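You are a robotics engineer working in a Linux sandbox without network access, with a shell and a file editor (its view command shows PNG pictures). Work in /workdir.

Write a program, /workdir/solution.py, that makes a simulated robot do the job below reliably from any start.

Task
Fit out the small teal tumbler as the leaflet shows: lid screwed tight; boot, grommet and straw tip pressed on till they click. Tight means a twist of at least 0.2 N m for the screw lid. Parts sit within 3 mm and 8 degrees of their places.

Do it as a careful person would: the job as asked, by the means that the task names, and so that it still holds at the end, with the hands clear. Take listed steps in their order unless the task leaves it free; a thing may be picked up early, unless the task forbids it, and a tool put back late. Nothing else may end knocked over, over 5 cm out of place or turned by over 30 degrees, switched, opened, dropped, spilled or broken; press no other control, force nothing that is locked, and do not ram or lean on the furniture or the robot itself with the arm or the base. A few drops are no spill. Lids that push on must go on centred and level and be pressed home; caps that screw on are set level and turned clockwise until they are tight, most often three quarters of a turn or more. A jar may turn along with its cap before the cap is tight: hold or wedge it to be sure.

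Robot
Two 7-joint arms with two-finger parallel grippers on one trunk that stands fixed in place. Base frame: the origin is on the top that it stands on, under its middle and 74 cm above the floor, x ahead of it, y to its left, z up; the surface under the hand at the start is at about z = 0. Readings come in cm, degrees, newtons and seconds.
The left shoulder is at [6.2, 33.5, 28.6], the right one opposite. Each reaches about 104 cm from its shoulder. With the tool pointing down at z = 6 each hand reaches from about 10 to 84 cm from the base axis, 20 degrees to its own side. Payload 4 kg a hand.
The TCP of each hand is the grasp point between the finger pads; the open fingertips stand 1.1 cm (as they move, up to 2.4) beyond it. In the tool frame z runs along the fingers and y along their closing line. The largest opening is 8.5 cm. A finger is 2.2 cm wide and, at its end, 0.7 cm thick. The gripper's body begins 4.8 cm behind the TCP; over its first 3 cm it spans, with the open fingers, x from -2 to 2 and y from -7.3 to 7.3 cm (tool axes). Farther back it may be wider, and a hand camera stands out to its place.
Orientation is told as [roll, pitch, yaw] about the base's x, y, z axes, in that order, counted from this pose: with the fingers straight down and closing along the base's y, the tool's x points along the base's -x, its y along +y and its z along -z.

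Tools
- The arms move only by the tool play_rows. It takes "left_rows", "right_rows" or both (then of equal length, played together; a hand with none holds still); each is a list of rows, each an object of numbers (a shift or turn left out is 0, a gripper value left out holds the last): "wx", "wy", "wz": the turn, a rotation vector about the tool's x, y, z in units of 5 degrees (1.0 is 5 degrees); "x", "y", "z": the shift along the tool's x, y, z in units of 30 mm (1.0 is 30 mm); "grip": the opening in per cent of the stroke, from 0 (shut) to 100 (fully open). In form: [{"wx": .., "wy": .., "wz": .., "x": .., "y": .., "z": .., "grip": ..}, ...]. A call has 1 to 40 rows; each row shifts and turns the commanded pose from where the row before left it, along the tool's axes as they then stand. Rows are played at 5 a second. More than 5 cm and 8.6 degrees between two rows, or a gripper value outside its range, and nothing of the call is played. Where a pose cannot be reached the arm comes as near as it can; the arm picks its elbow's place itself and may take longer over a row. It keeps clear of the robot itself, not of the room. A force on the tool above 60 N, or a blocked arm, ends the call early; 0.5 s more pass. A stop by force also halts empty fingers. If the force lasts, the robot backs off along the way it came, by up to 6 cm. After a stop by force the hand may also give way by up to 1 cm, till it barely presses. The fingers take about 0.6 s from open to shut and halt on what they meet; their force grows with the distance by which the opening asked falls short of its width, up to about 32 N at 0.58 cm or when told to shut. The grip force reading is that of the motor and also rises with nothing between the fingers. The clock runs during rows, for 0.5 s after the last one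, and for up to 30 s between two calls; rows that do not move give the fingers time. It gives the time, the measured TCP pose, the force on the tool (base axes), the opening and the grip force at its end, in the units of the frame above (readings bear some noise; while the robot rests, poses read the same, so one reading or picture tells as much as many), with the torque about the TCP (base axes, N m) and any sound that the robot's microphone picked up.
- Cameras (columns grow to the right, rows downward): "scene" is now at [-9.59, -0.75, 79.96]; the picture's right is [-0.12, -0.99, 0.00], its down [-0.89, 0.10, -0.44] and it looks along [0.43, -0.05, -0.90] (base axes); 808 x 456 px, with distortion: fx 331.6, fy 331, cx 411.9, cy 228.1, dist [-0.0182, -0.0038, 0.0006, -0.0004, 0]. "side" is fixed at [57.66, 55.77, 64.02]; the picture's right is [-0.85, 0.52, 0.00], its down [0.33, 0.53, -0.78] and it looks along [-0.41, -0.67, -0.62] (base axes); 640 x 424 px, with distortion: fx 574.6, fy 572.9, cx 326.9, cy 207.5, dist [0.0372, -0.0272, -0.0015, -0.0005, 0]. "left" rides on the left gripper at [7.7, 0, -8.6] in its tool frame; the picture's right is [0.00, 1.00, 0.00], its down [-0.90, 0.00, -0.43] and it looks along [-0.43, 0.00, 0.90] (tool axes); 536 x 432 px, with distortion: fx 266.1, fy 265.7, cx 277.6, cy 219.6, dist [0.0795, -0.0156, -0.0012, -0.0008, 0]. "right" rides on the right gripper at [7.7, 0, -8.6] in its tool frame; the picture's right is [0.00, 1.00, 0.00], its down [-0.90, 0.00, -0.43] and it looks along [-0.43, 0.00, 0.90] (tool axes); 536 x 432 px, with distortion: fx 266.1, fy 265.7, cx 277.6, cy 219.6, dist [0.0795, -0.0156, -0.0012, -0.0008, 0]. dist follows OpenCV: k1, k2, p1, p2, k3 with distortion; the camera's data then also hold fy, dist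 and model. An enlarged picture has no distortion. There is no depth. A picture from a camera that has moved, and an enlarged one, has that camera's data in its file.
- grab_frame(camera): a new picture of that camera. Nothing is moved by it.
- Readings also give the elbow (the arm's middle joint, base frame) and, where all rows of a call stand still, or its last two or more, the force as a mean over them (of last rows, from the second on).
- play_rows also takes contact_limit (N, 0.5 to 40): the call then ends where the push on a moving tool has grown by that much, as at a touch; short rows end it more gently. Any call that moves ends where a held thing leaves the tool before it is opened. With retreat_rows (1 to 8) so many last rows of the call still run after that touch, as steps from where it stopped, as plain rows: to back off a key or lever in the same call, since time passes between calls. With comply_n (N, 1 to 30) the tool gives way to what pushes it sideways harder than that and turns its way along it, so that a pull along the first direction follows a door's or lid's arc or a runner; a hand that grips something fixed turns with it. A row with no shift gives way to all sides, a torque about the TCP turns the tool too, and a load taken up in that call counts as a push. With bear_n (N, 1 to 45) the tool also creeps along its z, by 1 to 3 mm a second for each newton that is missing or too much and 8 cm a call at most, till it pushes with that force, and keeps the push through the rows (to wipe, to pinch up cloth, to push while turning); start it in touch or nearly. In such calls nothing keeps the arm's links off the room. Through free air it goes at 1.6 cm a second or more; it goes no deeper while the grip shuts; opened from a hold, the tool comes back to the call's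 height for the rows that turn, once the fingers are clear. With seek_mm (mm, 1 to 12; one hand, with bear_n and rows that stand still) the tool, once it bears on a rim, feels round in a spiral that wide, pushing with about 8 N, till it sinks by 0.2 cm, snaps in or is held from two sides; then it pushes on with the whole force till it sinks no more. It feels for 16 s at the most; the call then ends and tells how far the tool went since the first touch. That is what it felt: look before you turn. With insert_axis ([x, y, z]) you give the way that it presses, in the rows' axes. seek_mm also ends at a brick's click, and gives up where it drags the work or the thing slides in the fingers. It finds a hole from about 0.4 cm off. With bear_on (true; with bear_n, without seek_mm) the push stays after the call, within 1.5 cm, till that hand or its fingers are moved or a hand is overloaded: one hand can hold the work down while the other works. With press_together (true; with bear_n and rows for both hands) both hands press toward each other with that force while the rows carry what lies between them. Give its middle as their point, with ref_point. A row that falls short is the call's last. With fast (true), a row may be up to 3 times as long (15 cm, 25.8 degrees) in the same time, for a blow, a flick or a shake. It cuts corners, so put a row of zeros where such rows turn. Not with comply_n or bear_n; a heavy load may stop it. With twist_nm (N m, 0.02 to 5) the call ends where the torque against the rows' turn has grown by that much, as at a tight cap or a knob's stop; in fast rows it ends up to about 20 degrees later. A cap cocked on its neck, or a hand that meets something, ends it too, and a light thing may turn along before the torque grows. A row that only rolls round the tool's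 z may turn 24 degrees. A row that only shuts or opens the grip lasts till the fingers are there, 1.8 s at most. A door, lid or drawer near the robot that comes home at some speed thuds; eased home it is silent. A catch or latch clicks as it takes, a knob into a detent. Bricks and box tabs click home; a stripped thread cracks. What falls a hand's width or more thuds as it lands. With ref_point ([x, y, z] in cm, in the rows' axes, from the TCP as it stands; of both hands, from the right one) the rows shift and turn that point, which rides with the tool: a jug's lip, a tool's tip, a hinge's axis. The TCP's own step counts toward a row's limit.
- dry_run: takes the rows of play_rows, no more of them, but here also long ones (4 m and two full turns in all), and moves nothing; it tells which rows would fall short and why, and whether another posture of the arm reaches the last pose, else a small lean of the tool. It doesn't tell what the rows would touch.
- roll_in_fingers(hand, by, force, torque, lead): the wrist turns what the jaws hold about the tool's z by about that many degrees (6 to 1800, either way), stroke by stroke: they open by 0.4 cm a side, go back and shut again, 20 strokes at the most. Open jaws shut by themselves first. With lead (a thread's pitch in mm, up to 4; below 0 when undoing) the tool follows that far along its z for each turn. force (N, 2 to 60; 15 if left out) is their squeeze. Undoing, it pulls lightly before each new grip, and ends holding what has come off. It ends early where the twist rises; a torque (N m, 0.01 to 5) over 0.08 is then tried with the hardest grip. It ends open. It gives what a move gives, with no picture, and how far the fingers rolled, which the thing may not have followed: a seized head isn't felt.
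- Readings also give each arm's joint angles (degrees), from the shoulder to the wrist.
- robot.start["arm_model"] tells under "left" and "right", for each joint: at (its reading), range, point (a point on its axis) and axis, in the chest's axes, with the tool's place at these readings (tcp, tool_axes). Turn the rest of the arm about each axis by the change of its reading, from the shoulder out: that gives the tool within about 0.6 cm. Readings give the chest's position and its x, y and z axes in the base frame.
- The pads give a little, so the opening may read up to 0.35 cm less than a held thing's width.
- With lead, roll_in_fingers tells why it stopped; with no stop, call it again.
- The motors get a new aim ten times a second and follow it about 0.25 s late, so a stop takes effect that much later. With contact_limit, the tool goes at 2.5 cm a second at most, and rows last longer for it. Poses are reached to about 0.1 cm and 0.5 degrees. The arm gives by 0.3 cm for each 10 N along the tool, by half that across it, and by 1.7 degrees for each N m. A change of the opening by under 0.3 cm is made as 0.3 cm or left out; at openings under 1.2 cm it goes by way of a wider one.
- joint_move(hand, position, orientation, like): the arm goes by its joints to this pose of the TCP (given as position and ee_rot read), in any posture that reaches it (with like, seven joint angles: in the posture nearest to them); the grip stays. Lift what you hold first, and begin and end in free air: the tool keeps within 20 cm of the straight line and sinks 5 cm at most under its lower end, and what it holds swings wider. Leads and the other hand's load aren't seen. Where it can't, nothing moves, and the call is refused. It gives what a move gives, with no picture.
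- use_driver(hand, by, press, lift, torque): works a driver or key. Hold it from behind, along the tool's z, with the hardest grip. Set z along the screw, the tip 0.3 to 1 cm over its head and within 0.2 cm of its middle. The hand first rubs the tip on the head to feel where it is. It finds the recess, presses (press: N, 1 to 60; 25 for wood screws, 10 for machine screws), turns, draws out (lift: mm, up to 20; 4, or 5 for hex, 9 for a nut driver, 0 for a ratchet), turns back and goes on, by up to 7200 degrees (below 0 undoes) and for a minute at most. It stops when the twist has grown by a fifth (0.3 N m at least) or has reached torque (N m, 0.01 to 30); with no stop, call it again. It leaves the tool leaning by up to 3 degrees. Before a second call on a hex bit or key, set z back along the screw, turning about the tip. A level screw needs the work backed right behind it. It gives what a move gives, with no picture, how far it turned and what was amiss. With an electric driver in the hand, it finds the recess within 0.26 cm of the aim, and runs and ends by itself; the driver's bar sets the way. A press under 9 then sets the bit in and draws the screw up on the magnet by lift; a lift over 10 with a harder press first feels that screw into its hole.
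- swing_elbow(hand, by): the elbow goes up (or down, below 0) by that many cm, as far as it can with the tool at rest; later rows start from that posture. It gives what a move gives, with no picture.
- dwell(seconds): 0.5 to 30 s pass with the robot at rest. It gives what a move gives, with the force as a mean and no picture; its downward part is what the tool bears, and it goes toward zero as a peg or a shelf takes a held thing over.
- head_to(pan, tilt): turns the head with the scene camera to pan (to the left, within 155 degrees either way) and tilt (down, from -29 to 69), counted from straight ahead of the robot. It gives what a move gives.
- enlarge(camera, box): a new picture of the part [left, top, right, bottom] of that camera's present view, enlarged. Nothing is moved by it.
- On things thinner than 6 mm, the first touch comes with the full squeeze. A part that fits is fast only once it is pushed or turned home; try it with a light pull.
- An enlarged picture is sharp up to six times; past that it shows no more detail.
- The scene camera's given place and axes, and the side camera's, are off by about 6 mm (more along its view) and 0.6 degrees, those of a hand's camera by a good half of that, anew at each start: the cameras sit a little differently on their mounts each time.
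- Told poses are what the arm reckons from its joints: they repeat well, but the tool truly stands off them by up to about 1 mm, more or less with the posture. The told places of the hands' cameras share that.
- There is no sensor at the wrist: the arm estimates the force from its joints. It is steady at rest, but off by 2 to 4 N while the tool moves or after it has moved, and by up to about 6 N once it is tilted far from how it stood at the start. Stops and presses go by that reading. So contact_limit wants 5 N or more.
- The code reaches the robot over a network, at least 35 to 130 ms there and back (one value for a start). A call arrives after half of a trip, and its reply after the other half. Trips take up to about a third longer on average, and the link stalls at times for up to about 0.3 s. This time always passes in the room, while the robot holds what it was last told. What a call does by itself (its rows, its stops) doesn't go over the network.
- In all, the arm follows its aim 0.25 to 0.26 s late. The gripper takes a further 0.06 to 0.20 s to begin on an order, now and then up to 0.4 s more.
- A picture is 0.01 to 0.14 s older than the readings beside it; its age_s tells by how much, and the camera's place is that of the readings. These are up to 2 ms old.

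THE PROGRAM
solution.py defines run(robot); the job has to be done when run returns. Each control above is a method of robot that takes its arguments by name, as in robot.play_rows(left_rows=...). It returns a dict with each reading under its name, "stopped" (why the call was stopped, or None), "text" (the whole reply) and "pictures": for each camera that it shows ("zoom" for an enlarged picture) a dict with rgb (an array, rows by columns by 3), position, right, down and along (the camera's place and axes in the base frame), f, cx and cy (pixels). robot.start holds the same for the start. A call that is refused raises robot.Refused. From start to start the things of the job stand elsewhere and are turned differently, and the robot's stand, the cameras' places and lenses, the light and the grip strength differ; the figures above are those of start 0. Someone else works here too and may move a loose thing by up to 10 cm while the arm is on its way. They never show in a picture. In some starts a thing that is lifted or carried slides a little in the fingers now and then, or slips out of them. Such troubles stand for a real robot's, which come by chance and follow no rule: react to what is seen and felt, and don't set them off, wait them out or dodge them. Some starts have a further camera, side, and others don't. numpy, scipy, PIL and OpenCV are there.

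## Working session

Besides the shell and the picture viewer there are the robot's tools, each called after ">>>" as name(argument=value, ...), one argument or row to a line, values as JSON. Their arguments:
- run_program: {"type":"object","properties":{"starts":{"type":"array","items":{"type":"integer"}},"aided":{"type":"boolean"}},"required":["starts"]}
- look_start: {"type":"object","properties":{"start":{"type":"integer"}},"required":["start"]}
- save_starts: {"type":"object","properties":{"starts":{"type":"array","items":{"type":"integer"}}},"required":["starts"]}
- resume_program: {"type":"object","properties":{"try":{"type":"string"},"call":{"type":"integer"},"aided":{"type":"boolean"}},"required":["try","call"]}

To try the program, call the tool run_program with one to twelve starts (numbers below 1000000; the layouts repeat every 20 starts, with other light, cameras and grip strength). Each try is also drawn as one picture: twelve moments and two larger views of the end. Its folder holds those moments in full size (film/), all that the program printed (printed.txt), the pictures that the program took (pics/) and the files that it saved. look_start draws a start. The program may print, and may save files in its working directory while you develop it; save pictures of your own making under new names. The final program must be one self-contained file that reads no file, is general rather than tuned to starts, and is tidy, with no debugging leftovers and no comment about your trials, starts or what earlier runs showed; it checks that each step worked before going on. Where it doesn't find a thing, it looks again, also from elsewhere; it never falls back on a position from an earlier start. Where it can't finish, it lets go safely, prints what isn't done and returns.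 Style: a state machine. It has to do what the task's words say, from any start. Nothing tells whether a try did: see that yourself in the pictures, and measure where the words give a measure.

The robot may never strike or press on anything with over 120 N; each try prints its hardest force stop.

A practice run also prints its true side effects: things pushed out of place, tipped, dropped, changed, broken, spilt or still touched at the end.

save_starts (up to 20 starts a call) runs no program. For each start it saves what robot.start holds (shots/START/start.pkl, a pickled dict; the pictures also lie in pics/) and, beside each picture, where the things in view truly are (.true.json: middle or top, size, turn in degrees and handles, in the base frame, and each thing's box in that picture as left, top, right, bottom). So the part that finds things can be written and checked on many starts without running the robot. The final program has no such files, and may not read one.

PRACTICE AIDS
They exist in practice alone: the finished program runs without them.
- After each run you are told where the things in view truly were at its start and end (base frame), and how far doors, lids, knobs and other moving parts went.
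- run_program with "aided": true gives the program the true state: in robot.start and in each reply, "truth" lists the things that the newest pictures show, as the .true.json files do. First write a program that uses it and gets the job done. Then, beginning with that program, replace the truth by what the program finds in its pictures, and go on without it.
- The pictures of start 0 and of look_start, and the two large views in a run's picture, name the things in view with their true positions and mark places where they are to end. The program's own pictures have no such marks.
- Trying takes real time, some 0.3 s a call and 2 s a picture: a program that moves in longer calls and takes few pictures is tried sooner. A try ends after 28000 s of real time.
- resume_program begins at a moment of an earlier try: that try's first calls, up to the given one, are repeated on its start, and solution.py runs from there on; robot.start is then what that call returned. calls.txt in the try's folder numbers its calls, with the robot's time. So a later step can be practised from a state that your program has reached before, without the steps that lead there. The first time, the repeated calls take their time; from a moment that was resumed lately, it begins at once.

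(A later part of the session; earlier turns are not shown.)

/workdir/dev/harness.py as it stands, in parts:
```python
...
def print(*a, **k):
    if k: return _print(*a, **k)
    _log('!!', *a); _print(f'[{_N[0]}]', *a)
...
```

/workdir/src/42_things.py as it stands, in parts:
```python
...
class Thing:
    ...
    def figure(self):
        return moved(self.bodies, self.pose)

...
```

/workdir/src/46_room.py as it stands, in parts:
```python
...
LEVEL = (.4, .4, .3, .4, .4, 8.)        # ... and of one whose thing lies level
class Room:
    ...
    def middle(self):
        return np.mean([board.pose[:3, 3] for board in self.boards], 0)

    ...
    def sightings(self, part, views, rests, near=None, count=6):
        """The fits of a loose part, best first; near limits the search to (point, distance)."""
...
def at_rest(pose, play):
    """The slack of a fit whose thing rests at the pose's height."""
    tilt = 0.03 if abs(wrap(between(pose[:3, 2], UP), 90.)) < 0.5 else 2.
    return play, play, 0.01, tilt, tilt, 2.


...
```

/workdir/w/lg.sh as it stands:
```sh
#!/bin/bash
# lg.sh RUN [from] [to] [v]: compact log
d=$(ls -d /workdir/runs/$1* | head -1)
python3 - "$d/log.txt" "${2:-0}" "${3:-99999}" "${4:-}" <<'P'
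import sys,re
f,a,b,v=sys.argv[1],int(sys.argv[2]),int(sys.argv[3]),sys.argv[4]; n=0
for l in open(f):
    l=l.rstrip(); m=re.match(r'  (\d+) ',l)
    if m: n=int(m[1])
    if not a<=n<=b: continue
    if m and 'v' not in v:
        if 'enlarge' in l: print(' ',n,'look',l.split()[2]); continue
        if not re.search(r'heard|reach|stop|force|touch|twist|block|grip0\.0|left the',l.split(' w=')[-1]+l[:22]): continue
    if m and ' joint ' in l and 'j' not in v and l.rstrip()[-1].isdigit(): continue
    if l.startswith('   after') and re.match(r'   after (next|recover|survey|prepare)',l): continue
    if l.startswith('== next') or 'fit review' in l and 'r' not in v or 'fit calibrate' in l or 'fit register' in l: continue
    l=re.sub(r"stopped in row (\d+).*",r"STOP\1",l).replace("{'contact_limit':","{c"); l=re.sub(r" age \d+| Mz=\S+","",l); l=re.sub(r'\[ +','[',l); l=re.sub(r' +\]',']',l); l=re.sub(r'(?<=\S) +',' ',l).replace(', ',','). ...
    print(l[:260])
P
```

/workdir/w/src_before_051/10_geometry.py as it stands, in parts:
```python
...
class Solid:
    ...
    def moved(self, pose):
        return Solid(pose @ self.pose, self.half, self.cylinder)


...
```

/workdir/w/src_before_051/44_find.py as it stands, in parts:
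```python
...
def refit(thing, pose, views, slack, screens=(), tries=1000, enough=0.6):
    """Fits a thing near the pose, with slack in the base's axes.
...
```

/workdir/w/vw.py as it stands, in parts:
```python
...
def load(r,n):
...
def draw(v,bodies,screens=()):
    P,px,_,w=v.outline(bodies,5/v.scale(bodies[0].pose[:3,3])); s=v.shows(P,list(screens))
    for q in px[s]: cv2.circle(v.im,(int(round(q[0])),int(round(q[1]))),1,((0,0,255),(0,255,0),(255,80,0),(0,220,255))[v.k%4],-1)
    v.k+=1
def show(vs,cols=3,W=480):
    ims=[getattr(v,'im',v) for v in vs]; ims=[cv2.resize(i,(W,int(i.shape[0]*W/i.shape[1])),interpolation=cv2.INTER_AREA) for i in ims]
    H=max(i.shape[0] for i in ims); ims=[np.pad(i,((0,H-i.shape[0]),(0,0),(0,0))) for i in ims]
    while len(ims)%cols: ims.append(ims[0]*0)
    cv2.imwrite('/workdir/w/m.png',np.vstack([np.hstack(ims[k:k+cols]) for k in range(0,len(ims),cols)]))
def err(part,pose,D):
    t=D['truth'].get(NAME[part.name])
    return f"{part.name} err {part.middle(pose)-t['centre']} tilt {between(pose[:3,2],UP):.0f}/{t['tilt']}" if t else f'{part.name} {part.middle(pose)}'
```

```bash
cd /workdir; bash w/lg.sh 054_start561 333 720 | cut -c1-210 | grep -v "fit \(settled\|sightings\|fits_of\)" | awk 'NR<=10 || /!!|== |look_for|held|grip0|STOP/' | head -150
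```

```text
!! straw: forced
== recover straw [333]
  334 l grip0.0 t=566.9 p=[29.91,-18.24,22.07] r=[-0.1,-0.3,-164.1] F=[0.7,-0.4,0.3] w=0.0 T[24.3,-41.7,0.4]/90 T[25.5,5.6,6.8]/0
== survey straw [336]
  343 look scene
     fit <genexpr>:board score 0.89 shown 1.00 step [0.1 0.11 -0.02] [0.01 0.03 0.24]
     fit <genexpr>:board score 0.91 shown 1.00 step [-0.02 -0.26 -0.02] [0.03 0.07 0.1]
  344 look left
  345 look right
  346 look scene
== inspect straw [347]
     fit look_for:straw score 0.52 shown 0.90 step [0.36 0.56 -0.05] [0.05 -0.02 -1.53]
     look_for 0.26 straw at [37.33 -16.69 2.65] err [13.03 25.01 2.25] tilt 74.5/90
     fit look_for:straw score 0.52 shown 0.90 step [0.36 0.56 -0.05] [0.05 -0.02 -1.53]
     look_for 0.30 straw at [47.37 -8.62 2.22] err [23.07 33.08 1.82] tilt 86.5/90
!! straw: it is not where it was seen
== recover straw [352]
== survey straw [354]
== search straw [364]
     look_for 0.32 straw at [26.05 -21.86 0.38] err [1.75 19.84 -0.02] tilt 90.0/90
     look_for 0.32 straw at [37.01 -15.73 2.16] err [12.71 25.97 1.76] tilt 78.0/90
     look_for 0.29 straw at [30.63 -4.71 2.27] err [6.33 36.99 1.87] tilt 90.0/90
     look_for 0.35 straw at [25.69 -31.37 0.39] err [1.39 10.33 -0.01] tilt 85.4/90
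     look_for 0.33 straw at [26.4 -3.54 4.] err [2.1 38.16 3.6] tilt 87.1/90
     look_for 0.17 straw at [41.33 1.6 2.17] err [17.03 43.3 1.77] tilt 83.4/90
     look_for straw nothing
     look_for straw nothing
     look_for straw nothing
     look_for straw nothing
     look_for straw nothing
     look_for straw nothing
     look_for straw nothing
!! straw: the straw is nowhere to be seen
== recover straw [447]
== survey straw [449]
== check straw [457]
!! straw: it is not seen in its place
== check straw [466]
!! straw: it is not seen in its place
== survey straw [484]
== inspect straw [494]
     fit look_for:straw score 0.34 shown 1.00 step [-1.06 0.58 0.78] [-0.03 -0.16 14.26]
     look_for 0.90 straw at [24.38 -41.78 0.39] err [0.08 -0.08 -0.01] tilt 90.0/90
!! straw: it lies elsewhere
== inspect straw [498]
     fit look_for:straw score 0.35 shown 1.00 step [-0.11 -0.01 -0.29] [0.09 -0.01 -0.43]
     look_for 0.46 straw at [25.87 -41.09 2.34] err [1.57 0.61 1.94] tilt 78.1/90
== pick straw [503]
  510 r grip0.0 t=973.5 p=[25.75,-40.0,4.38] r=[-14.4,-10.5,-96.3] F=[-0.4,1.8,1.8] w=0.0 T[24.3,-41.7,0.4]/90 T[25.5,5.6,6.8]/0
!! straw: the fingers missed the straw
== recover straw [511]
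== survey straw [514]
== inspect straw [523]
     fit look_for:straw score 0.03 shown 1.00 step [0.19 -0.14 -0.] [-0.02 -0.03 -4.66]
     look_for 0.26 straw at [47.28 -5.74 8.13] err [22.98 35.96 7.73] tilt 30.3/90
     fit look_for:straw score 0.03 shown 1.00 step [0.19 -0.14 -0.] [-0.02 -0.03 -4.66]
     look_for 0.34 straw at [49.73 -12.36 0.3] err [25.43 29.34 -0.1] tilt 81.7/90
!! straw: it is not where it was seen
== recover straw [528]
== survey straw [530]
== search straw [540]
     look_for 0.47 straw at [27.59 -37.2 8.13] err [3.29 4.5 7.73] tilt 30.2/90
== inspect straw [544]
     fit look_for:straw score 0.56 shown 1.00 step [-0.7 -0.19 0.19] [0.04 -0.03 -9.42]
     look_for 0.83 straw at [24.37 -41.59 0.38] err [0.07 0.11 -0.02] tilt 88.7/90
!! straw: it lies elsewhere
== inspect straw [548]
     fit look_for:straw score 0.81 shown 1.00 step [-0.07 -0.24 -0.06] [-0.03 0. -0.09]
     look_for 0.79 straw at [24.31 -41.83 0.34] err [0.01 -0.13 -0.06] tilt 90.0/90
== pick straw [553]
  566 l grip0.0 t=1091.1 p=[25.02,-35.76,2.56] r=[-0.3,-0.1,-97.9] F=[1.6,0.6,1.5] w=0.76 T[24.2,-41.7,0.5]/90 T[25.5,5.6,6.8]/0
== hand_over straw [567]
  572 l joint t=1107.5 p=[36.81,-9.74,23.56] r=[5.4,-76.3,-121.4] F=[2.9,2.3,0.6] w=0.0 T[28.7,-24.4,2.0]/96 T[25.5,5.6,6.8]/0 stopped (left hand): the held thing left the tool; the commanded pose is now the me
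!! straw: the left arm was stopped: stopped (left hand): the held thing left the tool; the commanded pose is now the measured one
== recover straw [572]
  573 l grip0.0 t=1108.2 p=[36.77,-9.83,23.52] r=[5.1,-76.3,-121.2] F=[2.5,2.1,0.3] w=0.0 T[28.7,-24.3,1.9]/100 T[25.5,5.6,6.8]/0
== survey straw [575]
== search straw [585]
     look_for 0.29 straw at [35.56 -5.92 2.32] err [6.86 18.38 0.42] tilt 78.0/100
     look_for 0.26 straw at [41.11 -8.35 7.86] err [12.41 15.95 5.96] tilt 30.1/100
     look_for 0.80 straw at [28.65 -23.97 2.14] err [-0.05 0.33 0.24] tilt 90.0/100
== inspect straw [605]
     fit look_for:straw score 0.58 shown 1.00 step [0.13 -0.08 -0.03] [0.01 -0. 1.5]
     look_for 0.67 straw at [28.7 -24.13 1.99] err [0. 0.17 0.09] tilt 79.3/100
== pick straw [613]
  620 r grip0.0 t=1212.5 p=[32.43,-17.18,5.45] r=[-15.2,-9.0,-109.8] F=[1.2,0.8,0.3] w=0.8 T[28.5,-24.2,1.9]/100 T[25.5,5.6,6.8]/0
== hand_over straw [621]
  633 l grip0.0 t=1240.1 p=[30.89,-1.95,32.47] r=[-22.8,-41.0,-39.1] F=[1.7,0.1,0.1] w=0.76 T[33.2,-8.5,26.3]/46 T[25.5,5.6,6.8]/0
== line_up straw [635]
     held straw at [25.55 5.46 28.12] err [-0.25 -0.34 0.42] tilt 0.6/0 | top grommet at [25.31 5.35 13.96] err [-0.19 -0.25 -0.04] tilt 0.0/0
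     held straw at [25.24 5.31 24.78] err [-0.16 -0.29 0.38] tilt 0.6/0 | top grommet at [25.34 5.39 13.96] err [-0.16 -0.21 -0.04] tilt 0.0/0
== insert straw [644]
  650 l n8 t=1270.4 p=[25.36,5.22,19.43] r=[0.3,0.0,59.7] F=[2.0,-0.7,1.7] w=0.76 T[25.5,5.6,10.1]/0 T[25.5,5.6,6.8]/0 {c 6.0} STOP6
  651 l n6 t=1271.6 p=[25.34,5.25,19.43] r=[0.2,0.1,59.7] F=[1.4,-1.0,1.1] w=0.76 T[25.5,5.6,10.1]/0 T[25.5,5.6,6.8]/0 {c 6.0} STOP3
!! straw: it catches on the way in
== line_up straw [652]
     held straw at [25.33 5.26 28.13] err [0.23 -0.44 0.53] tilt 0.7/0 | top grommet at [25.51 5.39 13.96] err [0.01 -0.21 -0.04] tilt 0.0/0
     held straw at [25.61 5.32 24.81] err [0.21 -0.38 0.51] tilt 0.7/0 | top grommet at [25.51 5.41 13.96] err [0.01 -0.19 -0.04] tilt 0.0/0
== insert straw [658]
  664 l n7 t=1295.0 p=[25.65,5.2,19.55] r=[0.0,0.0,119.8] F=[1.4,-0.6,1.8] w=0.76 T[25.4,5.5,10.1]/0 T[25.5,5.6,6.8]/0 {c 6.0} STOP4
  665 l n7 t=1296.2 p=[25.72,5.24,19.57] r=[0.0,0.0,119.8] F=[1.5,-0.6,2.5] w=0.76 T[25.5,5.5,10.1]/0 T[25.5,5.6,6.8]/0 {c 6.0} STOP3
!! straw: it catches on the way in
== line_up straw [666]
     held straw at [25.36 5.28 28.11] err [-0.44 -0.12 0.51] tilt 0.6/0 | top grommet at [25.23 5.51 13.96] err [-0.27 -0.09 -0.04] tilt 0.0/0
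     held straw at [25.12 5.45 24.84] err [-0.48 -0.15 0.54] tilt 0.5/0 | top grommet at [25.25 5.52 13.96] err [-0.25 -0.08 -0.04] tilt 0.0/0
== insert straw [673]
  677 l n9 t=1314.8 p=[25.34,5.62,32.83] r=[-0.1,0.2,15.0] F=[0.2,0.1,1.9] w=0.76 T[25.7,5.7,23.4]/0 T[25.5,5.6,6.8]/0 {c 6.0} STOP3
  680 l n7 t=1323.8 p=[25.42,5.63,19.58] r=[-0.2,-0.2,14.4] F=[1.4,-0.8,-0.1] w=0.76 T[25.7,5.7,10.1]/1 T[25.7,5.6,6.8]/1 {c 6.0} STOP4
  681 l n7 t=1325.0 p=[25.46,5.68,19.59] r=[-0.2,-0.2,14.4] F=[2.4,-0.3,0.5] w=0.76 T[25.8,5.7,10.1]/1 T[25.7,5.7,6.8]/1 {c 6.0} STOP3
!! straw: it catches on the way in
== line_up straw [682]
     held straw at [25.26 5.32 28.11] err [0.06 -0.48 0.51] tilt 0.4/1 | top grommet at [25.59 5.41 13.96] err [-0.01 -0.19 -0.04] tilt 0.0/0
     held straw at [25.62 5.46 24.8] err [0.12 -0.44 0.5] tilt 0.5/1 | top grommet at [25.6 5.45 13.96] err [-0. -0.15 -0.04] tilt 0.0/0
== insert straw [689]
  695 l n7 t=1350.8 p=[25.48,5.51,19.59] r=[0.2,0.1,105.0] F=[2.4,0.0,2.0] w=0.76 T[25.4,5.7,10.2]/1 T[25.5,5.7,6.8]/1 {c 6.0} STOP4
  696 l n7 t=1352.1 p=[25.43,5.54,19.6] r=[0.1,0.1,105.0] F=[2.3,-0.7,2.5] w=0.76 T[25.3,5.8,10.2]/1 T[25.4,5.7,6.8]/1 {c 6.0} STOP3
!! straw: it catches on the way in
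== line_up straw [697]
     held straw at [25.64 5.81 27.55] err [-0.06 -0.09 -0.05] tilt 1.8/1 | top grommet at [25.44 5.47 13.96] err [-0.06 -0.23 -0.04] tilt 0.0/0
     held straw at [25.36 5.47 24.82] err [-0.04 -0.13 -0.08] tilt 0.3/0 | top grommet at [25.45 5.49 13.96] err [-0.05 -0.21 -0.04] tilt 0.0/0
== insert straw [702]
  708 l n8 t=1373.0 p=[25.69,5.11,19.53] r=[0.0,-1.8,89.9] F=[0.4,0.7,1.6] w=0.76 T[25.6,5.6,10.1]/1 T[25.6,5.7,6.8]/0 {c 6.0} STOP8
  709 l n4 t=1374.3 p=[25.68,5.08,19.53] r=[0.0,-1.8,89.9] F=[0.3,0.9,1.2] w=0.76 T[25.6,5.6,10.1]/1 T[25.6,5.7,6.8]/0 {c 6.0} STOP3
== check straw [711]
== inspect daisy [718]
```

```bash
cd /workdir; bash w/lg.sh 054_start561 494 511 v | cut -c1-200; cat w/zp.py; python3 w/zp.py 2 700 054_start561 494 510
```

```text
  494 enlarge scene [340,123,675,312]
     survey 0.64 daisy at [20.69 -11.06 2.4] err [0.29 -0.16 -0.8] tilt 2.6/0
     fit settled:daisy score 0.64 shown 1.00 step [0. 0. 0.] [-0. -0. 0.04]
     fit settled:daisy score 0.64 shown 1.00 step [0. 0. 0.] [-0. -0. 0.03]
     survey 0.84 tip at [18.84 -16.21 3.9] err [-0.06 -0.01 0.] tilt 4.6/0
     fit settled:tip score 0.71 shown 1.00 step [0.06 -0.04 0.] [0. 0. -0.]
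     fit settled:tip score 0.79 shown 1.00 step [0.05 -0.04 0.] [0. 0. -0.]
     survey 0.37 straw at [21.2 -36.04 7.74] err [-3.1 5.66 7.34] tilt 30.0/90
     fit settled:straw score 0.37 shown 1.00 step [0.05 0.03 0.] [-1.88 -1.27 -0.25]
== inspect straw [494]
  497 r grip8.5 t=950.2 p=[21.23,-36.0,23.04] r=[0.0,-0.2,150.1] F=[1.2,0.4,1.0] w=8.53 T[24.3,-41.7,0.4]/90 T[25.5,5.6,6.8]/0
  498 enlarge right [105,0,489,309]
     fit look_for:straw score 0.34 shown 1.00 step [-1.06 0.58 0.78] [-0.03 -0.16 14.26]
     look_for 0.90 straw at [24.38 -41.78 0.39] err [0.08 -0.08 -0.01] tilt 90.0/90
     fit settled:straw score 0.94 shown 1.00 step [0. -0. -0.] [0. -0. -0.]
!! straw: it lies elsewhere
   after inspect cpu 1.7: straw at [24.38 -41.78 0.4] err [0.08 -0.08 -0.] tilt 90.0/90
== inspect straw [498]
  502 r grip8.5 t=959.9 p=[26.62,-39.57,7.61] r=[0.2,-25.0,-135.3] F=[0.7,0.0,-0.2] w=8.53 T[24.3,-41.7,0.4]/90 T[25.5,5.6,6.8]/0
  503 enlarge right [0,0,535,431]
     fit look_for:straw score 0.35 shown 1.00 step [-0.11 -0.01 -0.29] [0.09 -0.01 -0.43]
     look_for 0.46 straw at [25.87 -41.09 2.34] err [1.57 0.61 1.94] tilt 78.1/90
     fit settled:straw score 0.49 shown 1.00 step [-0. 0.02 0.] [-1.56 0.23 0.95]
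   after inspect cpu 2.2: straw at [25.75 -41.19 2.2] err [1.45 0.51 1.8] tilt 100.4/90
== pick straw [503]
  504 r grip2.4 t=964.0 p=[26.62,-39.57,7.59] r=[0.2,-25.0,-135.3] F=[0.5,0.2,0.1] w=2.37 T[24.3,-41.7,0.4]/90 T[25.5,5.6,6.8]/0
  507 enlarge right [127,67,427,309]
     fit pick:straw score 0.66 shown 1.00 step [-0.7 0.04 0.] [-1.64 -0.2 3.31]
  508 r n2 t=969.6 p=[27.21,-39.24,9.24] r=[-14.3,-10.5,-96.3] F=[0.1,0.7,-0.1] w=2.37 T[24.3,-41.7,0.4]/90 T[25.5,5.6,6.8]/0
  509 r n12 t=972.5 p=[25.75,-40.0,4.37] r=[-14.4,-10.5,-96.3] F=[-0.5,2.0,1.8] w=2.37 T[24.3,-41.7,0.4]/90 T[25.5,5.6,6.8]/0 {c 7}
  510 r grip0.0 t=973.5 p=[25.75,-40.0,4.38] r=[-14.4,-10.5,-96.3] F=[-0.4,1.8,1.8] w=0.0 T[24.3,-41.7,0.4]/90 T[25.5,5.6,6.8]/0
  511 r grip2.4 t=974.5 p=[25.75,-40.0,4.37] r=[-14.4,-10.5,-96.3] F=[-0.4,1.9,1.8] w=2.39 T[24.3,-41.7,0.4]/90 T[25.5,5.6,6.8]/0
   after pick cpu 0.7: straw at [25.05 -41.15 2.2] err [0.75 0.55 1.8] tilt 98.8/90
!! straw: the fingers missed the straw
== recover straw [511]
"""zp.py cols W RUN from to [skip scene]: zoom pictures of a try by call number"""
import sys, glob, json, cv2, numpy as np
cols, W, run, a, b = int(sys.argv[1]), int(sys.argv[2]), sys.argv[3], int(sys.argv[4]), int(sys.argv[5])
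d = sorted(glob.glob(f'/workdir/runs/{run}*'))[0]
calls = [int(l.split()[0]) for l in open(d + '/calls.txt') if 'enlarge' in l]
pics = sorted(glob.glob(d + '/pics/*_zoom.png'), key=lambda f: int(f.split('/')[-1].split('_')[0]))
ims = []
for c, p in zip(calls, pics):
    if not a <= c <= b: continue
    j = json.load(open(p[:-3] + 'json'))
    if len(sys.argv) > 6 and j['position'][2] > 42: continue
    im = cv2.imread(p); H = int(W * .8); s = min(W / im.shape[1], H / im.shape[0]); im = cv2.resize(im, None, fx=s, fy=s, interpolation=cv2.INTER_AREA)
    o = np.zeros((H, W, 3), np.uint8); o[:im.shape[0], :im.shape[1]] = im[:H, :W]
    cv2.putText(o, f"{c} {np.round(j['position']).astype(int).tolist()}", (3, 14), 0, .45, (0, 0, 255), 1); ims.append(o)
while len(ims) % cols: ims.append(np.zeros_like(ims[0]))
cv2.imwrite('/workdir/w/m.png', np.vstack([np.hstack(ims[i:i + cols]) for i in range(0, len(ims), cols)])); print(len(ims))
4
```

```bash
cd /workdir; cat src/44_find.py
```

```text
# --------------------------------------------------------------------------- finding

def slide(view, thing, poses, allowed):
    """Slides the thing's outline, in each of the poses, over the view.

    allowed(points, pose) tells where its middle may be. Yields scores with the best poses."""
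    likeness = view.likeness(thing.colour)
    size = thing.radius * view.scale(view.at_height(view.size / 2, BOARD_TOP))
    blur = np.clip(0.06 * size, 1.5, 7.)
    stride, border = int(blur + 0.5), int(1.6 * size) + 1
    layers = np.concatenate([np.maximum(0, 1 - view.edge_distance / (3 * blur)), likeness[None]], dtype=np.float32)
    layers = np.pad(layers, ((0, 0), (border, border), (border, border)))
    strides = np.array([1, layers.shape[2]])
    likely = (cv2.blur(likeness, (border, border)) > 0.02) & (view.edge_distance.min(0) < 0.8 * size)
    pixels = stride * np.argwhere(likely[::stride, ::stride])[:, ::-1]
    cells = (pixels // (0.15 * view.focal)) @ [1, 1000]
    sample = thing.skin[::len(thing.skin) // 60 + 1]

    def gather(anchors, offsets, layer):
        offsets = np.clip(np.round(offsets), -border, border).astype(int) + border
        return layers.ravel()[(anchors @ strides)[:, None] + offsets @ strides + layer * layers[0].size]

    for pose in poses:
        centre = thing.middle(pose)
        spots = view.at_height(pixels, centre[2])
        free = allowed(spots, pose)
        for cell in np.unique(cells[free]):
            here = np.flatnonzero(free & (cells == cell))
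            middle = spots[here].mean(0)
            placed = shift(*middle - centre) @ pose
            bodies, origin = moved(thing.bodies, placed), view.project(middle)
            _, outline, across, weight = view.outline(bodies, thing.radius / 5)
            some = slice(None, None, len(outline) // 50 + 1)
            edges = gather(pixels[here], outline[some] - origin, sector(across[some]))
            skin = carry(placed, sample)
            tint = gather(pixels[here], view.project(skin[in_sight(skin, view.eye, bodies)]) - origin, BINS)
            score = edges @ weight[some] / weight[some].sum() * (0.4 + 0.6 * tint.sum(1) / max(tint.shape[1], 1))
            yield score.max(), shift(*spots[here[np.argmax(score)]] - centre) @ pose


def colouring(view, thing, pose, screens):
    """The share of the thing's visible surface that has its colour."""
    skin = carry(pose, thing.skin)
    skin = skin[view.shows(skin, moved(thing.bodies, pose) + screens)]
    return view.lookup(view.likeness(thing.colour), view.project(skin)).sum() / max(len(skin), 1)


def refit(thing, pose, views, slack, screens=(), tries=1000, enough=0.6):
    """Fits a thing near the pose, with slack in the base's axes.

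    The fit's merit tells how well it matches; it is lower unless enough of the thing shows."""
    axes = shift(*thing.middle(pose))
    fit = Fit(thing.bodies, pose, views, axes, slack, screens).search(tries).polish()
    tint = np.mean([colouring(view, thing, fit.pose, fit.screens) for view in views])
    fit.merit = fit.score * (0.5 + 0.5 * tint) * min(1., fit.shown / enough)
    return fit


def find(thing, views, poses, allowed, slacks, screens=(), count=4):
    """The best few fits of a thing in the views, best first."""
    guesses = [(score, pose, view) for view in views for score, pose in slide(view, thing, poses, allowed)]
    kept = []
    for _, pose, view in sorted(guesses, key=lambda guess: -guess[0]):
        if len(kept) < count and not any(alike(thing, pose, other) for other, _ in kept):
            kept.append((pose, view))
    fits = [refit(thing, pose, [view], slack, screens) for pose, view in kept for slack in slacks]
    return sorted(fits, key=worth, reverse=True)


def worth(fit):
    """Ranks the fits: a good one that explains many edges comes first."""
    return fit.merit * fit.support ** 0.5


def allot(choices):
    """From each list of (part, fit) one at most, so that they explain most and no two claim the same place."""
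    def apart(chosen):
        cores = [part.core(fit.pose)[:2] for part, fit in chosen]
        return all(norm(a - b) > 2.5 for a, b in itertools.combinations(cores, 2))

    ways = ([choice for choice in way if choice] for way in itertools.product(*(c + [None] for c in choices)))
    return max(filter(apart, ways), key=lambda chosen: sum(worth(fit) for _, fit in chosen))


def aim_bow(handle, pose, view, screens):
    """The handle's pose, turned about its ring to where the view shows its bow; None if it shows none."""
    bow, screens = handle.bodies[1:], screens + moved(handle.bodies[:1], pose)
    skin, purple = np.concatenate([body.skin(0.3) for body in bow]), view.likeness('purple')

    def tint(turned):
        points = carry(turned, skin)
        points = points[view.shows(points, screens + moved(bow, turned))]
        return view.lookup(purple, view.project(points)).sum() / (len(points) + 15)

    poses = sorted(pose @ turn('z', np.arange(0., 360., 6.)), key=tint)[-14:]
    fits = [Fit(bow, turned, [view], pose, (.03, .03, .03, .5, .5, 3.), screens).search(200).polish()
            for turned in poses]
    best = max(fits, key=lambda fit: fit.score * tint(fit.pose) * min(fit.shown, 0.5))
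    return best.pose if best.score * tint(best.pose) > 0.2 and best.shown > 0.2 else None


def bow_fits(handle, pose, fit):
    """The handle's fit, if there is one, with its ring in that pose and its bow where the fit's view shows it."""
    pose = aim_bow(handle, pose, fit.views[0], fit.screens)
    return [] if pose is None else [refit(handle, pose, fit.views, (.1, .1, .1, 1., 1., 1.), fit.screens)]


def with_bow(part, fit):
    """The fit; for the handle, one with the bow where the view shows it."""
    return (bow_fits(part, fit.pose, fit) + [fit])[0] if part.name == 'handle' else fit


def alike(thing, a, b):
    apart = thing.middle(a) - thing.middle(b)
    close = norm(apart) < max(1.5, thing.radius / 2) and abs(apart[2]) < 1.2
    turned = thing.period and abs(wrap(azimuth((inv(a) @ b)[:3, 0]), thing.period)) > 35
    return close and between(a[:3, 2], b[:3, 2]) < 22 and not turned
```

View /workdir/w/m.png

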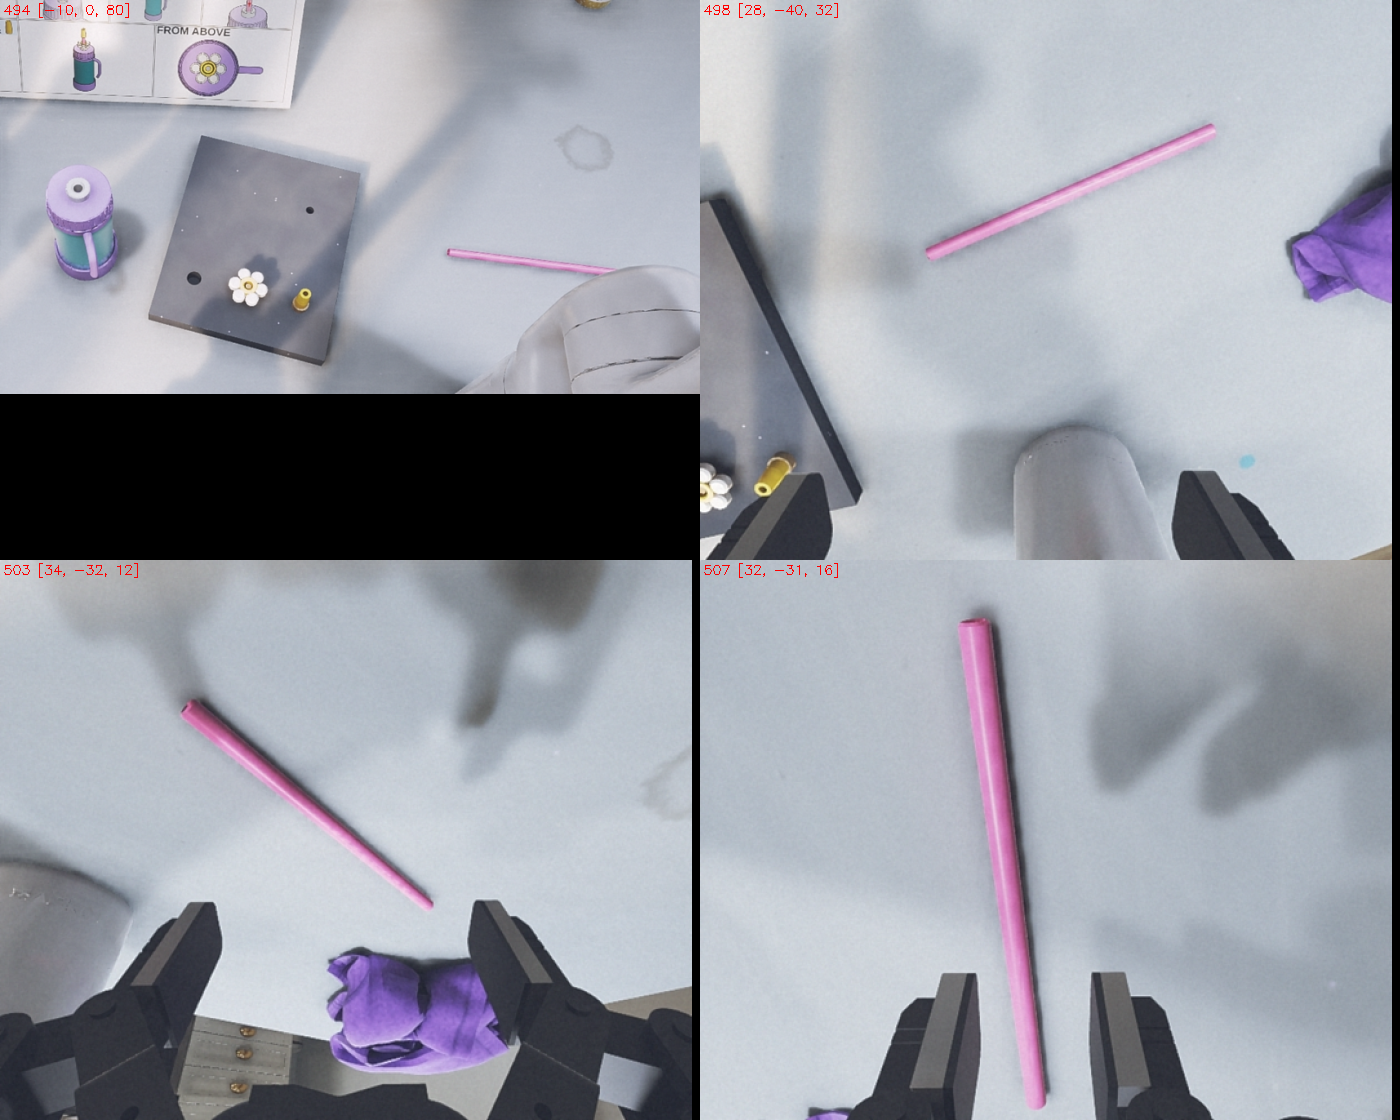

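```bash
cd /workdir; cat w/vw.py; cat w/st.py; ls runs/054_start561/fit_05* | head; cat src/40_vision.py
```

```text
import glob,pickle,sys,os,json,cv2,numpy as np
for _f in sorted(glob.glob('/workdir/src/[0-6]*.py')): exec(compile(open(_f).read(),_f,'exec'))
np.set_printoptions(precision=2,suppress=True,linewidth=200)
NAME=dict(boot='silicone boot',tumbler='small teal tumbler',handle='ring handle',seal='seal ring',lid='screw lid',grommet='straw grommet',straw='drinking straw',daisy='daisy topper',tip='straw tip')
def rundir(r): return sorted(glob.glob(f'/workdir/runs/{r}*'))[0]
def load(r,n):
    d=rundir(r); ids=sorted(int(x[-8:-4]) for x in glob.glob(d+'/view_*.pkl'))
    pics=sorted(glob.glob(d+'/pics/*_zoom.png'),key=lambda s:int(os.path.basename(s).split('_')[0]))
    D=pickle.load(open(f'{d}/view_{n:04d}.pkl','rb')); rgb=cv2.imread(pics[ids.index(n)-len(ids)])[...,::-1]
    scr=[b for p,o,h in D['tools'].values() for b in moved(finger_blocks(o),p)] if D['camera'][2,3]<70 else []
    v=View(dict(rgb=rgb,f=D['f'],cx=D['middle'][0],cy=D['middle'][1]),D['camera'],D['cast'],scr); v.im=rgb[...,::-1].copy(); v.k=0
    room=Room()
    for i,t in enumerate(room.fixtures+room.parts): t.pose=D['poses'][t.name+str(i)*(t.name=='board')]
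    for p in room.parts: p.fitted=p.name in D.get('fitted',())
    return v,room,D
def draw(v,bodies,screens=()):
    P,px,_,w=v.outline(bodies,5/v.scale(bodies[0].pose[:3,3])); s=v.shows(P,list(screens))
    for q in px[s]: cv2.circle(v.im,(int(round(q[0])),int(round(q[1]))),1,((0,0,255),(0,255,0),(255,80,0),(0,220,255))[v.k%4],-1)
    v.k+=1
def show(vs,cols=3,W=480):
    ims=[getattr(v,'im',v) for v in vs]; ims=[cv2.resize(i,(W,int(i.shape[0]*W/i.shape[1])),interpolation=cv2.INTER_AREA) for i in ims]
    H=max(i.shape[0] for i in ims); ims=[np.pad(i,((0,H-i.shape[0]),(0,0),(0,0))) for i in ims]
    while len(ims)%cols: ims.append(ims[0]*0)
    cv2.imwrite('/workdir/w/m.png',np.vstack([np.hstack(ims[k:k+cols]) for k in range(0,len(ims),cols)]))
def err(part,pose,D):
    t=D['truth'].get(NAME[part.name])
    return f"{part.name} err {part.middle(pose)-t['centre']} tilt {between(pose[:3,2],UP):.0f}/{t['tilt']}" if t else f'{part.name} {part.middle(pose)}'
import glob,pickle,io,time,sys,numpy as np
for _f in sorted(glob.glob('/workdir/src/[0-7]*.py')): exec(compile(open(_f).read(),_f,'exec'))
np.set_printoptions(legacy="1.25",precision=2,suppress=True,linewidth=200)
def state(r,n):
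    f=sorted(glob.glob(f'/workdir/runs/{r}*/state_{n:04d}_*.pkl'),key=__import__('os').path.getmtime)[-1]
    start={f'{s}_{k}':[0,0,0] for s in SIDES for k in('position','ee_rot')}
    job=Job(SimpleNamespace(start=start)); objs=[job, job.link, job.room, *job.arms, *job.room.fixtures, *job.room.parts]
    class U(pickle.Unpickler):
        def persistent_load(self,k):
            if isinstance(k,int): return objs[k]
            return globals()[k[1]] if k[0]=='c' else State[k[1]] if k[0]=='s' else job.room.parts[k[1]].grasps[min(k[2],len(job.room.parts[k[1]].grasps)-1)]
    for o,d in zip(objs,U(open(f,'rb')).load()[1]): vars(o).update(d)
    return job
def put(arm,q):
    T=forward(arm.side,q)[2]; R=arm.link.readings; s=arm.side
    R[s+'_joint angles']=q; R[s+'_position']=T[:3,3]; R[s+'_ee_rot']=Rotation.from_matrix((T@HANG)[:3,:3]).as_euler('xyz',degrees=True); arm.aim=T
runs/054_start561/fit_0503.jpg
runs/054_start561/fit_0507.jpg
runs/054_start561/fit_0519.jpg
runs/054_start561/fit_0522.jpg
runs/054_start561/fit_0523.jpg
runs/054_start561/fit_0528.jpg
runs/054_start561/fit_0536.jpg
runs/054_start561/fit_0540.jpg
runs/054_start561/fit_0544.jpg
runs/054_start561/fit_0548.jpg
# --------------------------------------------------------------------------- seeing

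BINS = 12       # of the edges' directions
HUES = {'purple': (43., 45., 0.06), 'teal': (148., 36., 0.15), 'pink': (0., 36., 0.12),     # hue, its play, and ...
        'yellow': (-80., 36., 0.15), 'wood': (-58., 36., 0.08)}                             # ... the least saturation


def tints(rgb):
    """The chroma (as complex numbers) and the brightness of a picture, on a log scale."""
    r, g, b = np.moveaxis(np.log(cv2.GaussianBlur(np.asarray(rgb, np.float32), (0, 0), 1.) + 12), -1, 0)
    return (r - g) / 1.414 + 1j * (2 * b - r - g) / 2.449, (r + g + b) / 3


def colour_cast(rgb):
    """The chroma of grey in a picture that shows mostly the table."""
    chroma, light = tints(rgb)
    chroma = chroma[light > np.percentile(light, 40)]
    return np.median(chroma.real) + 1j * np.median(chroma.imag)


def sector(normals):
    """The bins of edges with these normals."""
    return np.round(azimuth(normals) / 180 * BINS).astype(int) % BINS


def told_camera(picture):
    camera = shift(*picture['position'])
    camera[:3, :3] = np.column_stack([picture[axis] for axis in ('right', 'down', 'along')])
    return camera


class View:
    """An enlarged picture with its camera's pose, its edges and its colours."""

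    def __init__(self, picture, camera, cast=0., screens=()):
        self.rgb = np.asarray(picture['rgb'], np.float32)
        self.camera = camera
        self.focal, self.middle = picture['f'], np.array([picture['cx'], picture['cy']])
        self.size = np.array(self.rgb.shape[1::-1])
        self.screens = list(screens)        # bodies that stand in the way
        chroma, light = tints(self.rgb)
        self.chroma, self.light = chroma - cast, light - np.percentile(light, 80)
        self._find_edges()

    @property
    def eye(self):
        return self.camera[:3, 3]

    def _find_edges(self):
        smooth = cv2.GaussianBlur(np.log(self.rgb + 40), (0, 0), 1.2)
        gx, gy = (cv2.Sobel(smooth, -1, dx, 1 - dx) / 8 for dx in (1, 0))
        xx, yy, xy = (cv2.GaussianBlur((a * b).mean(2), (0, 0), 0.7)
                      for a, b in ((gx, gx), (gy, gy), (gx, gy)))
        strength = np.sqrt((xx + yy + np.hypot(xx - yy, 2 * xy)) / 2)
        angle = np.arctan2(2 * xy, xx - yy) / 2
        v, u = np.indices(angle.shape, np.float32)
        before, after = (cv2.remap(strength, u + k * np.cos(angle), v + k * np.sin(angle),
                                   cv2.INTER_LINEAR, borderMode=cv2.BORDER_REPLICATE) for k in (-1, 1))
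        crest = (strength >= before) & (strength > after)
        crest &= strength > max(3.2 * np.median(strength), 0.005)
        _, label, stats, _ = cv2.connectedComponentsWithStats(crest.astype(np.uint8))
        crest &= stats[label, cv2.CC_STAT_AREA] >= 10
        crest[:2, :2] = True
        offset = ((before - after) / np.minimum(before - 2 * strength + after, -1e-9) / 2)[crest].clip(-1, 1)
        across = np.column_stack([np.cos(angle[crest]), np.sin(angle[crest])])
        self.edge_pixels = np.column_stack([u[crest], v[crest]]) + offset[:, None] * across
        self.edge_tree = cKDTree(self._keys(self.edge_pixels, across))
        blank = np.ones((BINS,) + crest.shape, np.uint8)
        blank[:, crest] = np.abs(wrap(angle[crest] / np.pi * BINS - np.arange(BINS)[:, None], BINS)) > 1.1
        self.edge_distance = np.stack([cv2.distanceTransform(layer, cv2.DIST_L2, 3) for layer in blank])

    @staticmethod
    def _keys(pixels, across):
        double = 2 * np.arctan2(across[:, 1], across[:, 0])
        return np.column_stack([pixels, 4 * np.cos(double), 4 * np.sin(double)])

    def project(self, points):
        local = (points - self.eye) @ self.camera[:3, :3]
        return self.middle + self.focal * local[..., :2] / np.maximum(local[..., 2:], 1e-3)

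    def rays(self, pixels):
        slopes = (np.asarray(pixels, float) - self.middle) / self.focal
        return np.concatenate([slopes, np.ones_like(slopes[..., :1])], -1) @ self.camera[:3, :3].T

    def at_height(self, pixels, z):
        rays = self.rays(pixels)
        return self.eye + rays * (z - self.eye[2]) / rays[..., 2:]

    def scale(self, point):
        """Pixels for each cm at that point."""
        return self.focal / max((point - self.eye) @ self.camera[:3, 2], 1.)

    def inside(self, pixels):
        return np.all((pixels > 3) & (pixels < self.size - 4), -1)

    def likeness(self, colour):
        """How much each pixel looks like that colour, from 0 to 1."""
        if colour == 'dark':
            return np.clip(-self.light / 0.3, 0, 1)
        if colour == 'white':
            return np.clip(self.light / 0.3 + 2.4, 0, 1) * np.clip(3 - np.abs(self.chroma) / 0.06, 0, 1)
        hue, play, least = HUES[colour]
        chroma = self.chroma * np.exp(-1j * np.radians(hue))
        return np.clip((chroma.real - np.abs(chroma.imag) / np.tan(np.radians(play))) / least, 0, 1)

    def outline(self, bodies, spacing):
        """The edges that the bodies turn to the camera: points, pixels, the pixels' normals, weights."""
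        rows = np.concatenate([body.outline(self.eye, spacing) for body in bodies])
        rows = rows[in_sight(rows[:, :3] + 0.02 * rows[:, 6:9], self.eye, bodies)]
        pixels = self.project(rows[:, :3])
        along = unit(self.project(rows[:, :3] + 0.01 * rows[:, 3:6]) - pixels)
        return rows[:, :3], pixels, along[:, ::-1] * [1, -1], rows[:, 9]

    def shows(self, points, screens):
        seen = self.inside(self.project(points))
        seen[seen] = in_sight(points[seen] + 0.05 * unit(self.eye - points[seen]), self.eye, self.screens + screens)
        return seen

    def flow(self, points, axes):
        """How the points' pixels move with a small shift and turn about the given axes."""
        lever = points - axes[:3, 3]
        moves = [np.broadcast_to(a, points.shape) for a in axes[:3, :3].T]
        moves += [np.cross(a, lever) for a in axes[:3, :3].T]
        here = self.project(points)
        return np.stack([(self.project(points + 1e-3 * m) - here) / 1e-3 for m in moves], -1)

    def lookup(self, image, pixels, *layer):
        u, v = ((pixels[..., k] + 0.5).clip(0, self.size[k] - 1).astype(int) for k in (0, 1))
        return image[(*layer, v, u)]


class Fit:
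    """Fits the pose of bodies (a list, or a list for each view) to the edges in some views.

    The pose may leave its first guess by shifts along, and turns about, the given axes;
    slack holds the likely size of each (three in cm, three in degrees)."""

    def __init__(self, bodies, guess, views, axes, slack, screens=()):
        self.bodies, self.guess, self.views, self.axes = bodies, guess, views, axes
        self.screens = list(screens)
        self.slack = np.maximum(np.r_[slack[:3], np.radians(slack[3:])], 1e-5)
        self.step = np.zeros(6)
        self.score = 0.         # the share of the visible outline that lies on edges
        self.shown = 0.         # the share of the outline that is visible
        self.support = 0        # how much of the pictures' edges it explains

    @property
    def pose(self):
        return self.axes @ nudge(self.step) @ inv(self.axes) @ self.guess

    def bodies_in(self, view):
        return moved(self.bodies[view] if isinstance(self.bodies, dict) else self.bodies, self.pose)

    def _outlines(self, spacing):
        axes = self.axes @ shift(*self.step[:3])
        outlines, self.shown = [], 0.
        for view in self.views:
            outline = view.outline(self.bodies_in(view), spacing / view.scale(axes[:3, 3]))
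            seen = view.shows(outline[0], self.screens)
            if seen.any():
                points, pixels, across, weight = (values[seen] for values in outline)
                rarity = (np.bincount(sector(across))[sector(across)] + 4.) ** -0.75    # short edges count, too
                outlines.append((view, pixels, across, weight * rarity / rarity.mean(), view.flow(points, axes)))
                self.shown = max(self.shown, seen.mean())
        return outlines

    def search(self, tries=3000):
        """Looks for the best pose anywhere within the slack, from coarse to fine."""
        chance = np.random.default_rng(0)
        outlines = self._outlines(7.)
        if not outlines:
            return self
        reach = np.sqrt(np.mean(np.concatenate([np.sum(o[4] ** 2, 1) for o in outlines]), 0))
        blur = np.clip(np.max(reach * self.slack) / 9, 2.5, 9.)
        steps = chance.uniform(-2, 2, (tries, 6)) * self.slack - self.step
        steps[0] = 0
        while True:
            score = 0
            for view, pixels, across, weight, flow in outlines:
                some = np.argsort(chance.random(len(weight)) / weight)[:160]
                distance = view.lookup(view.edge_distance, pixels[some] + np.tensordot(steps, flow[some], (1, 2)),
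                                       sector(across[some]))
                score = score + np.average(np.exp(-0.5 * (distance / blur) ** 2), 1, weight[some]) / len(outlines)
            score -= 0.004 * np.sum(((self.step + steps) / self.slack) ** 2, 1)
            best = steps[np.argsort(-score)[:40]]
            if blur < 1.3:
                self.step = self.step + best[0]
                return self
            spread = np.minimum(blur / np.maximum(reach, 1e-6), self.slack / 2)
            steps = np.concatenate([best, (best[:, None] + chance.normal(size=(40, 20, 6)) * spread).reshape(-1, 6)])
            blur *= 0.7

    def polish(self):
        """Draws the outline onto the nearest edges, and scores how much of it lies on one."""
        for tolerance in (3., 2., 1.2):
            outlines = self._outlines(5.)
            if not outlines:
                return self
            change = np.zeros(6)
            for _ in range(4):
                normal, pull = np.diag(self.slack ** -2), -(self.step + change) / self.slack ** 2
                found = total = self.support = 0
                for view, pixels, across, weight, flow in outlines:
                    here = pixels + flow @ change
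                    distance, index = view.edge_tree.query(view._keys(here, across))
                    miss = np.sum((view.edge_pixels[index] - here) * across, 1)
                    trust = weight * np.exp(-0.5 * (distance / (1.5 * tolerance)) ** 2 - 0.5 * (miss / tolerance) ** 2)
                    slope = np.einsum('ni,nij->nj', across, flow)
                    normal += slope.T @ (slope * trust[:, None]) / 4
                    pull += slope.T @ (miss * trust) / 4
                    met = (distance < 3) & (np.abs(miss) < 1.8)
                    found, total = found + weight @ met, total + weight.sum()
                    self.support += len(np.unique(view.edge_pixels[index[met]] // 5 @ [1, 1000]))
                change += np.linalg.solve(normal, pull)
            self.step = self.step + change
        self.score = found / (total + 5)
        return self
```

View /workdir/runs/054_start561/fit_0503.jpg

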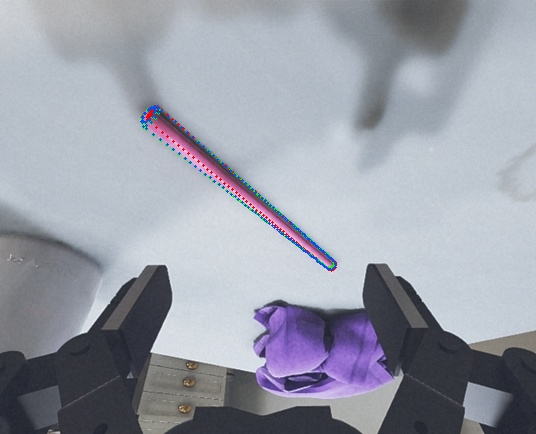

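```bash
cd /workdir; cat > w/t561.py <<'E'
exec(open('/workdir/w/vw.py').read())
v,room,D=load('054_start561',503)
p=room.named['straw']; print(p.pose, D['truth']['drinking straw'])
draw(v,p.figure())
for sl in (LEVEL, at_rest(p.pose,.4), (.05,.05,.01,.03,.03,.3)):
    f=refit(p,p.pose,[v],sl); print(sl,f.score,f.merit,f.step, f.support)
    draw(v,moved(p.bodies,f.pose))
for f in room.sightings(p,[v],p.rests,(p.middle(),6.4),8): print(f.merit,f.support,err(p,f.pose,D))
e=v.rgb.astype(np.uint8)[...,::-1].copy()
for q in v.edge_pixels: e[int(round(q[1])),int(round(q[0]))]=(0,255,0)
show([v.im[80:300,120:360],e[80:300,120:360]],2,720)
E
python3 w/t561.py
```

```text
[[  0.    -0.99  -0.13  25.58]
 [ -0.     0.13  -0.99 -32.96]
 [  1.     0.    -0.     0.4 ]
 [  0.     0.     0.     1.  ]] {'name': 'drinking straw', 'centre': [24.3, -41.7, 0.4], 'size': [0.8, 0.8, 17.8], 'yaw': 172.0, 'tilt': 90, 'foot_top_z': [-0.1, 0.9], 'n': 503}
(0.4, 0.4, 0.3, 0.4, 0.4, 8.0) 0.34671617773040353 0.298921223197962 [-0.11 -0.01 -0.29  0.   -0.   -0.01] 52
(0.4, 0.4, 0.01, 0.03, 0.03, 2.0) 0.3798545297041031 0.324047176043326 [ 0.15  0.47 -0.    0.   -0.   -0.01] 52
(0.05, 0.05, 0.01, 0.03, 0.03, 0.3) 0.36462107763124957 0.3375949094546685 [ 0.01  0.05 -0.   -0.    0.   -0.  ] 58
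0.4598145565593041 83 straw err [1.57 0.61 1.94] tilt 78/90
0.43805702005188246 84 straw err [2.48 5.19 2.39] tilt 78/90
0.422779557379445 83 straw err [1.49 0.53 1.86] tilt 79/90
0.3713709686913092 88 straw err [2.31 5.75 2.04] tilt 80/90
0.3672084926195447 84 straw err [2.42 5.52 2.23] tilt 85/90
0.35991094047482525 87 straw err [2.28 5.89 1.95] tilt 78/90
0.3784775372548727 60 straw err [1.51 0.85 1.8 ] tilt 69/90
0.3457783772714744 62 straw err [0.6  1.48 0.51] tilt 90/90
0.3457783772714743 62 straw err [0.6  1.48 0.51] tilt 90/90
0.3655877696761474 53 straw err [-0.23 -3.34  0.07] tilt 105/90
0.3312782115341513 64 straw err [ 0.44  2.   -0.05] tilt 98/90
0.33127821153415127 64 straw err [ 0.44  2.   -0.05] tilt 82/90
0.3424431385397502 45 straw err [ 0.76 -2.7   1.41] tilt 71/90
0.24503337077471238 58 straw err [1.51 0.48 1.88] tilt 78/90
0.20788464565144688 45 straw err [ 0.86 -3.44  1.69] tilt 78/90
0.12840403962443564 33 straw err [-0.75 -3.18 -0.01] tilt 90/90
```

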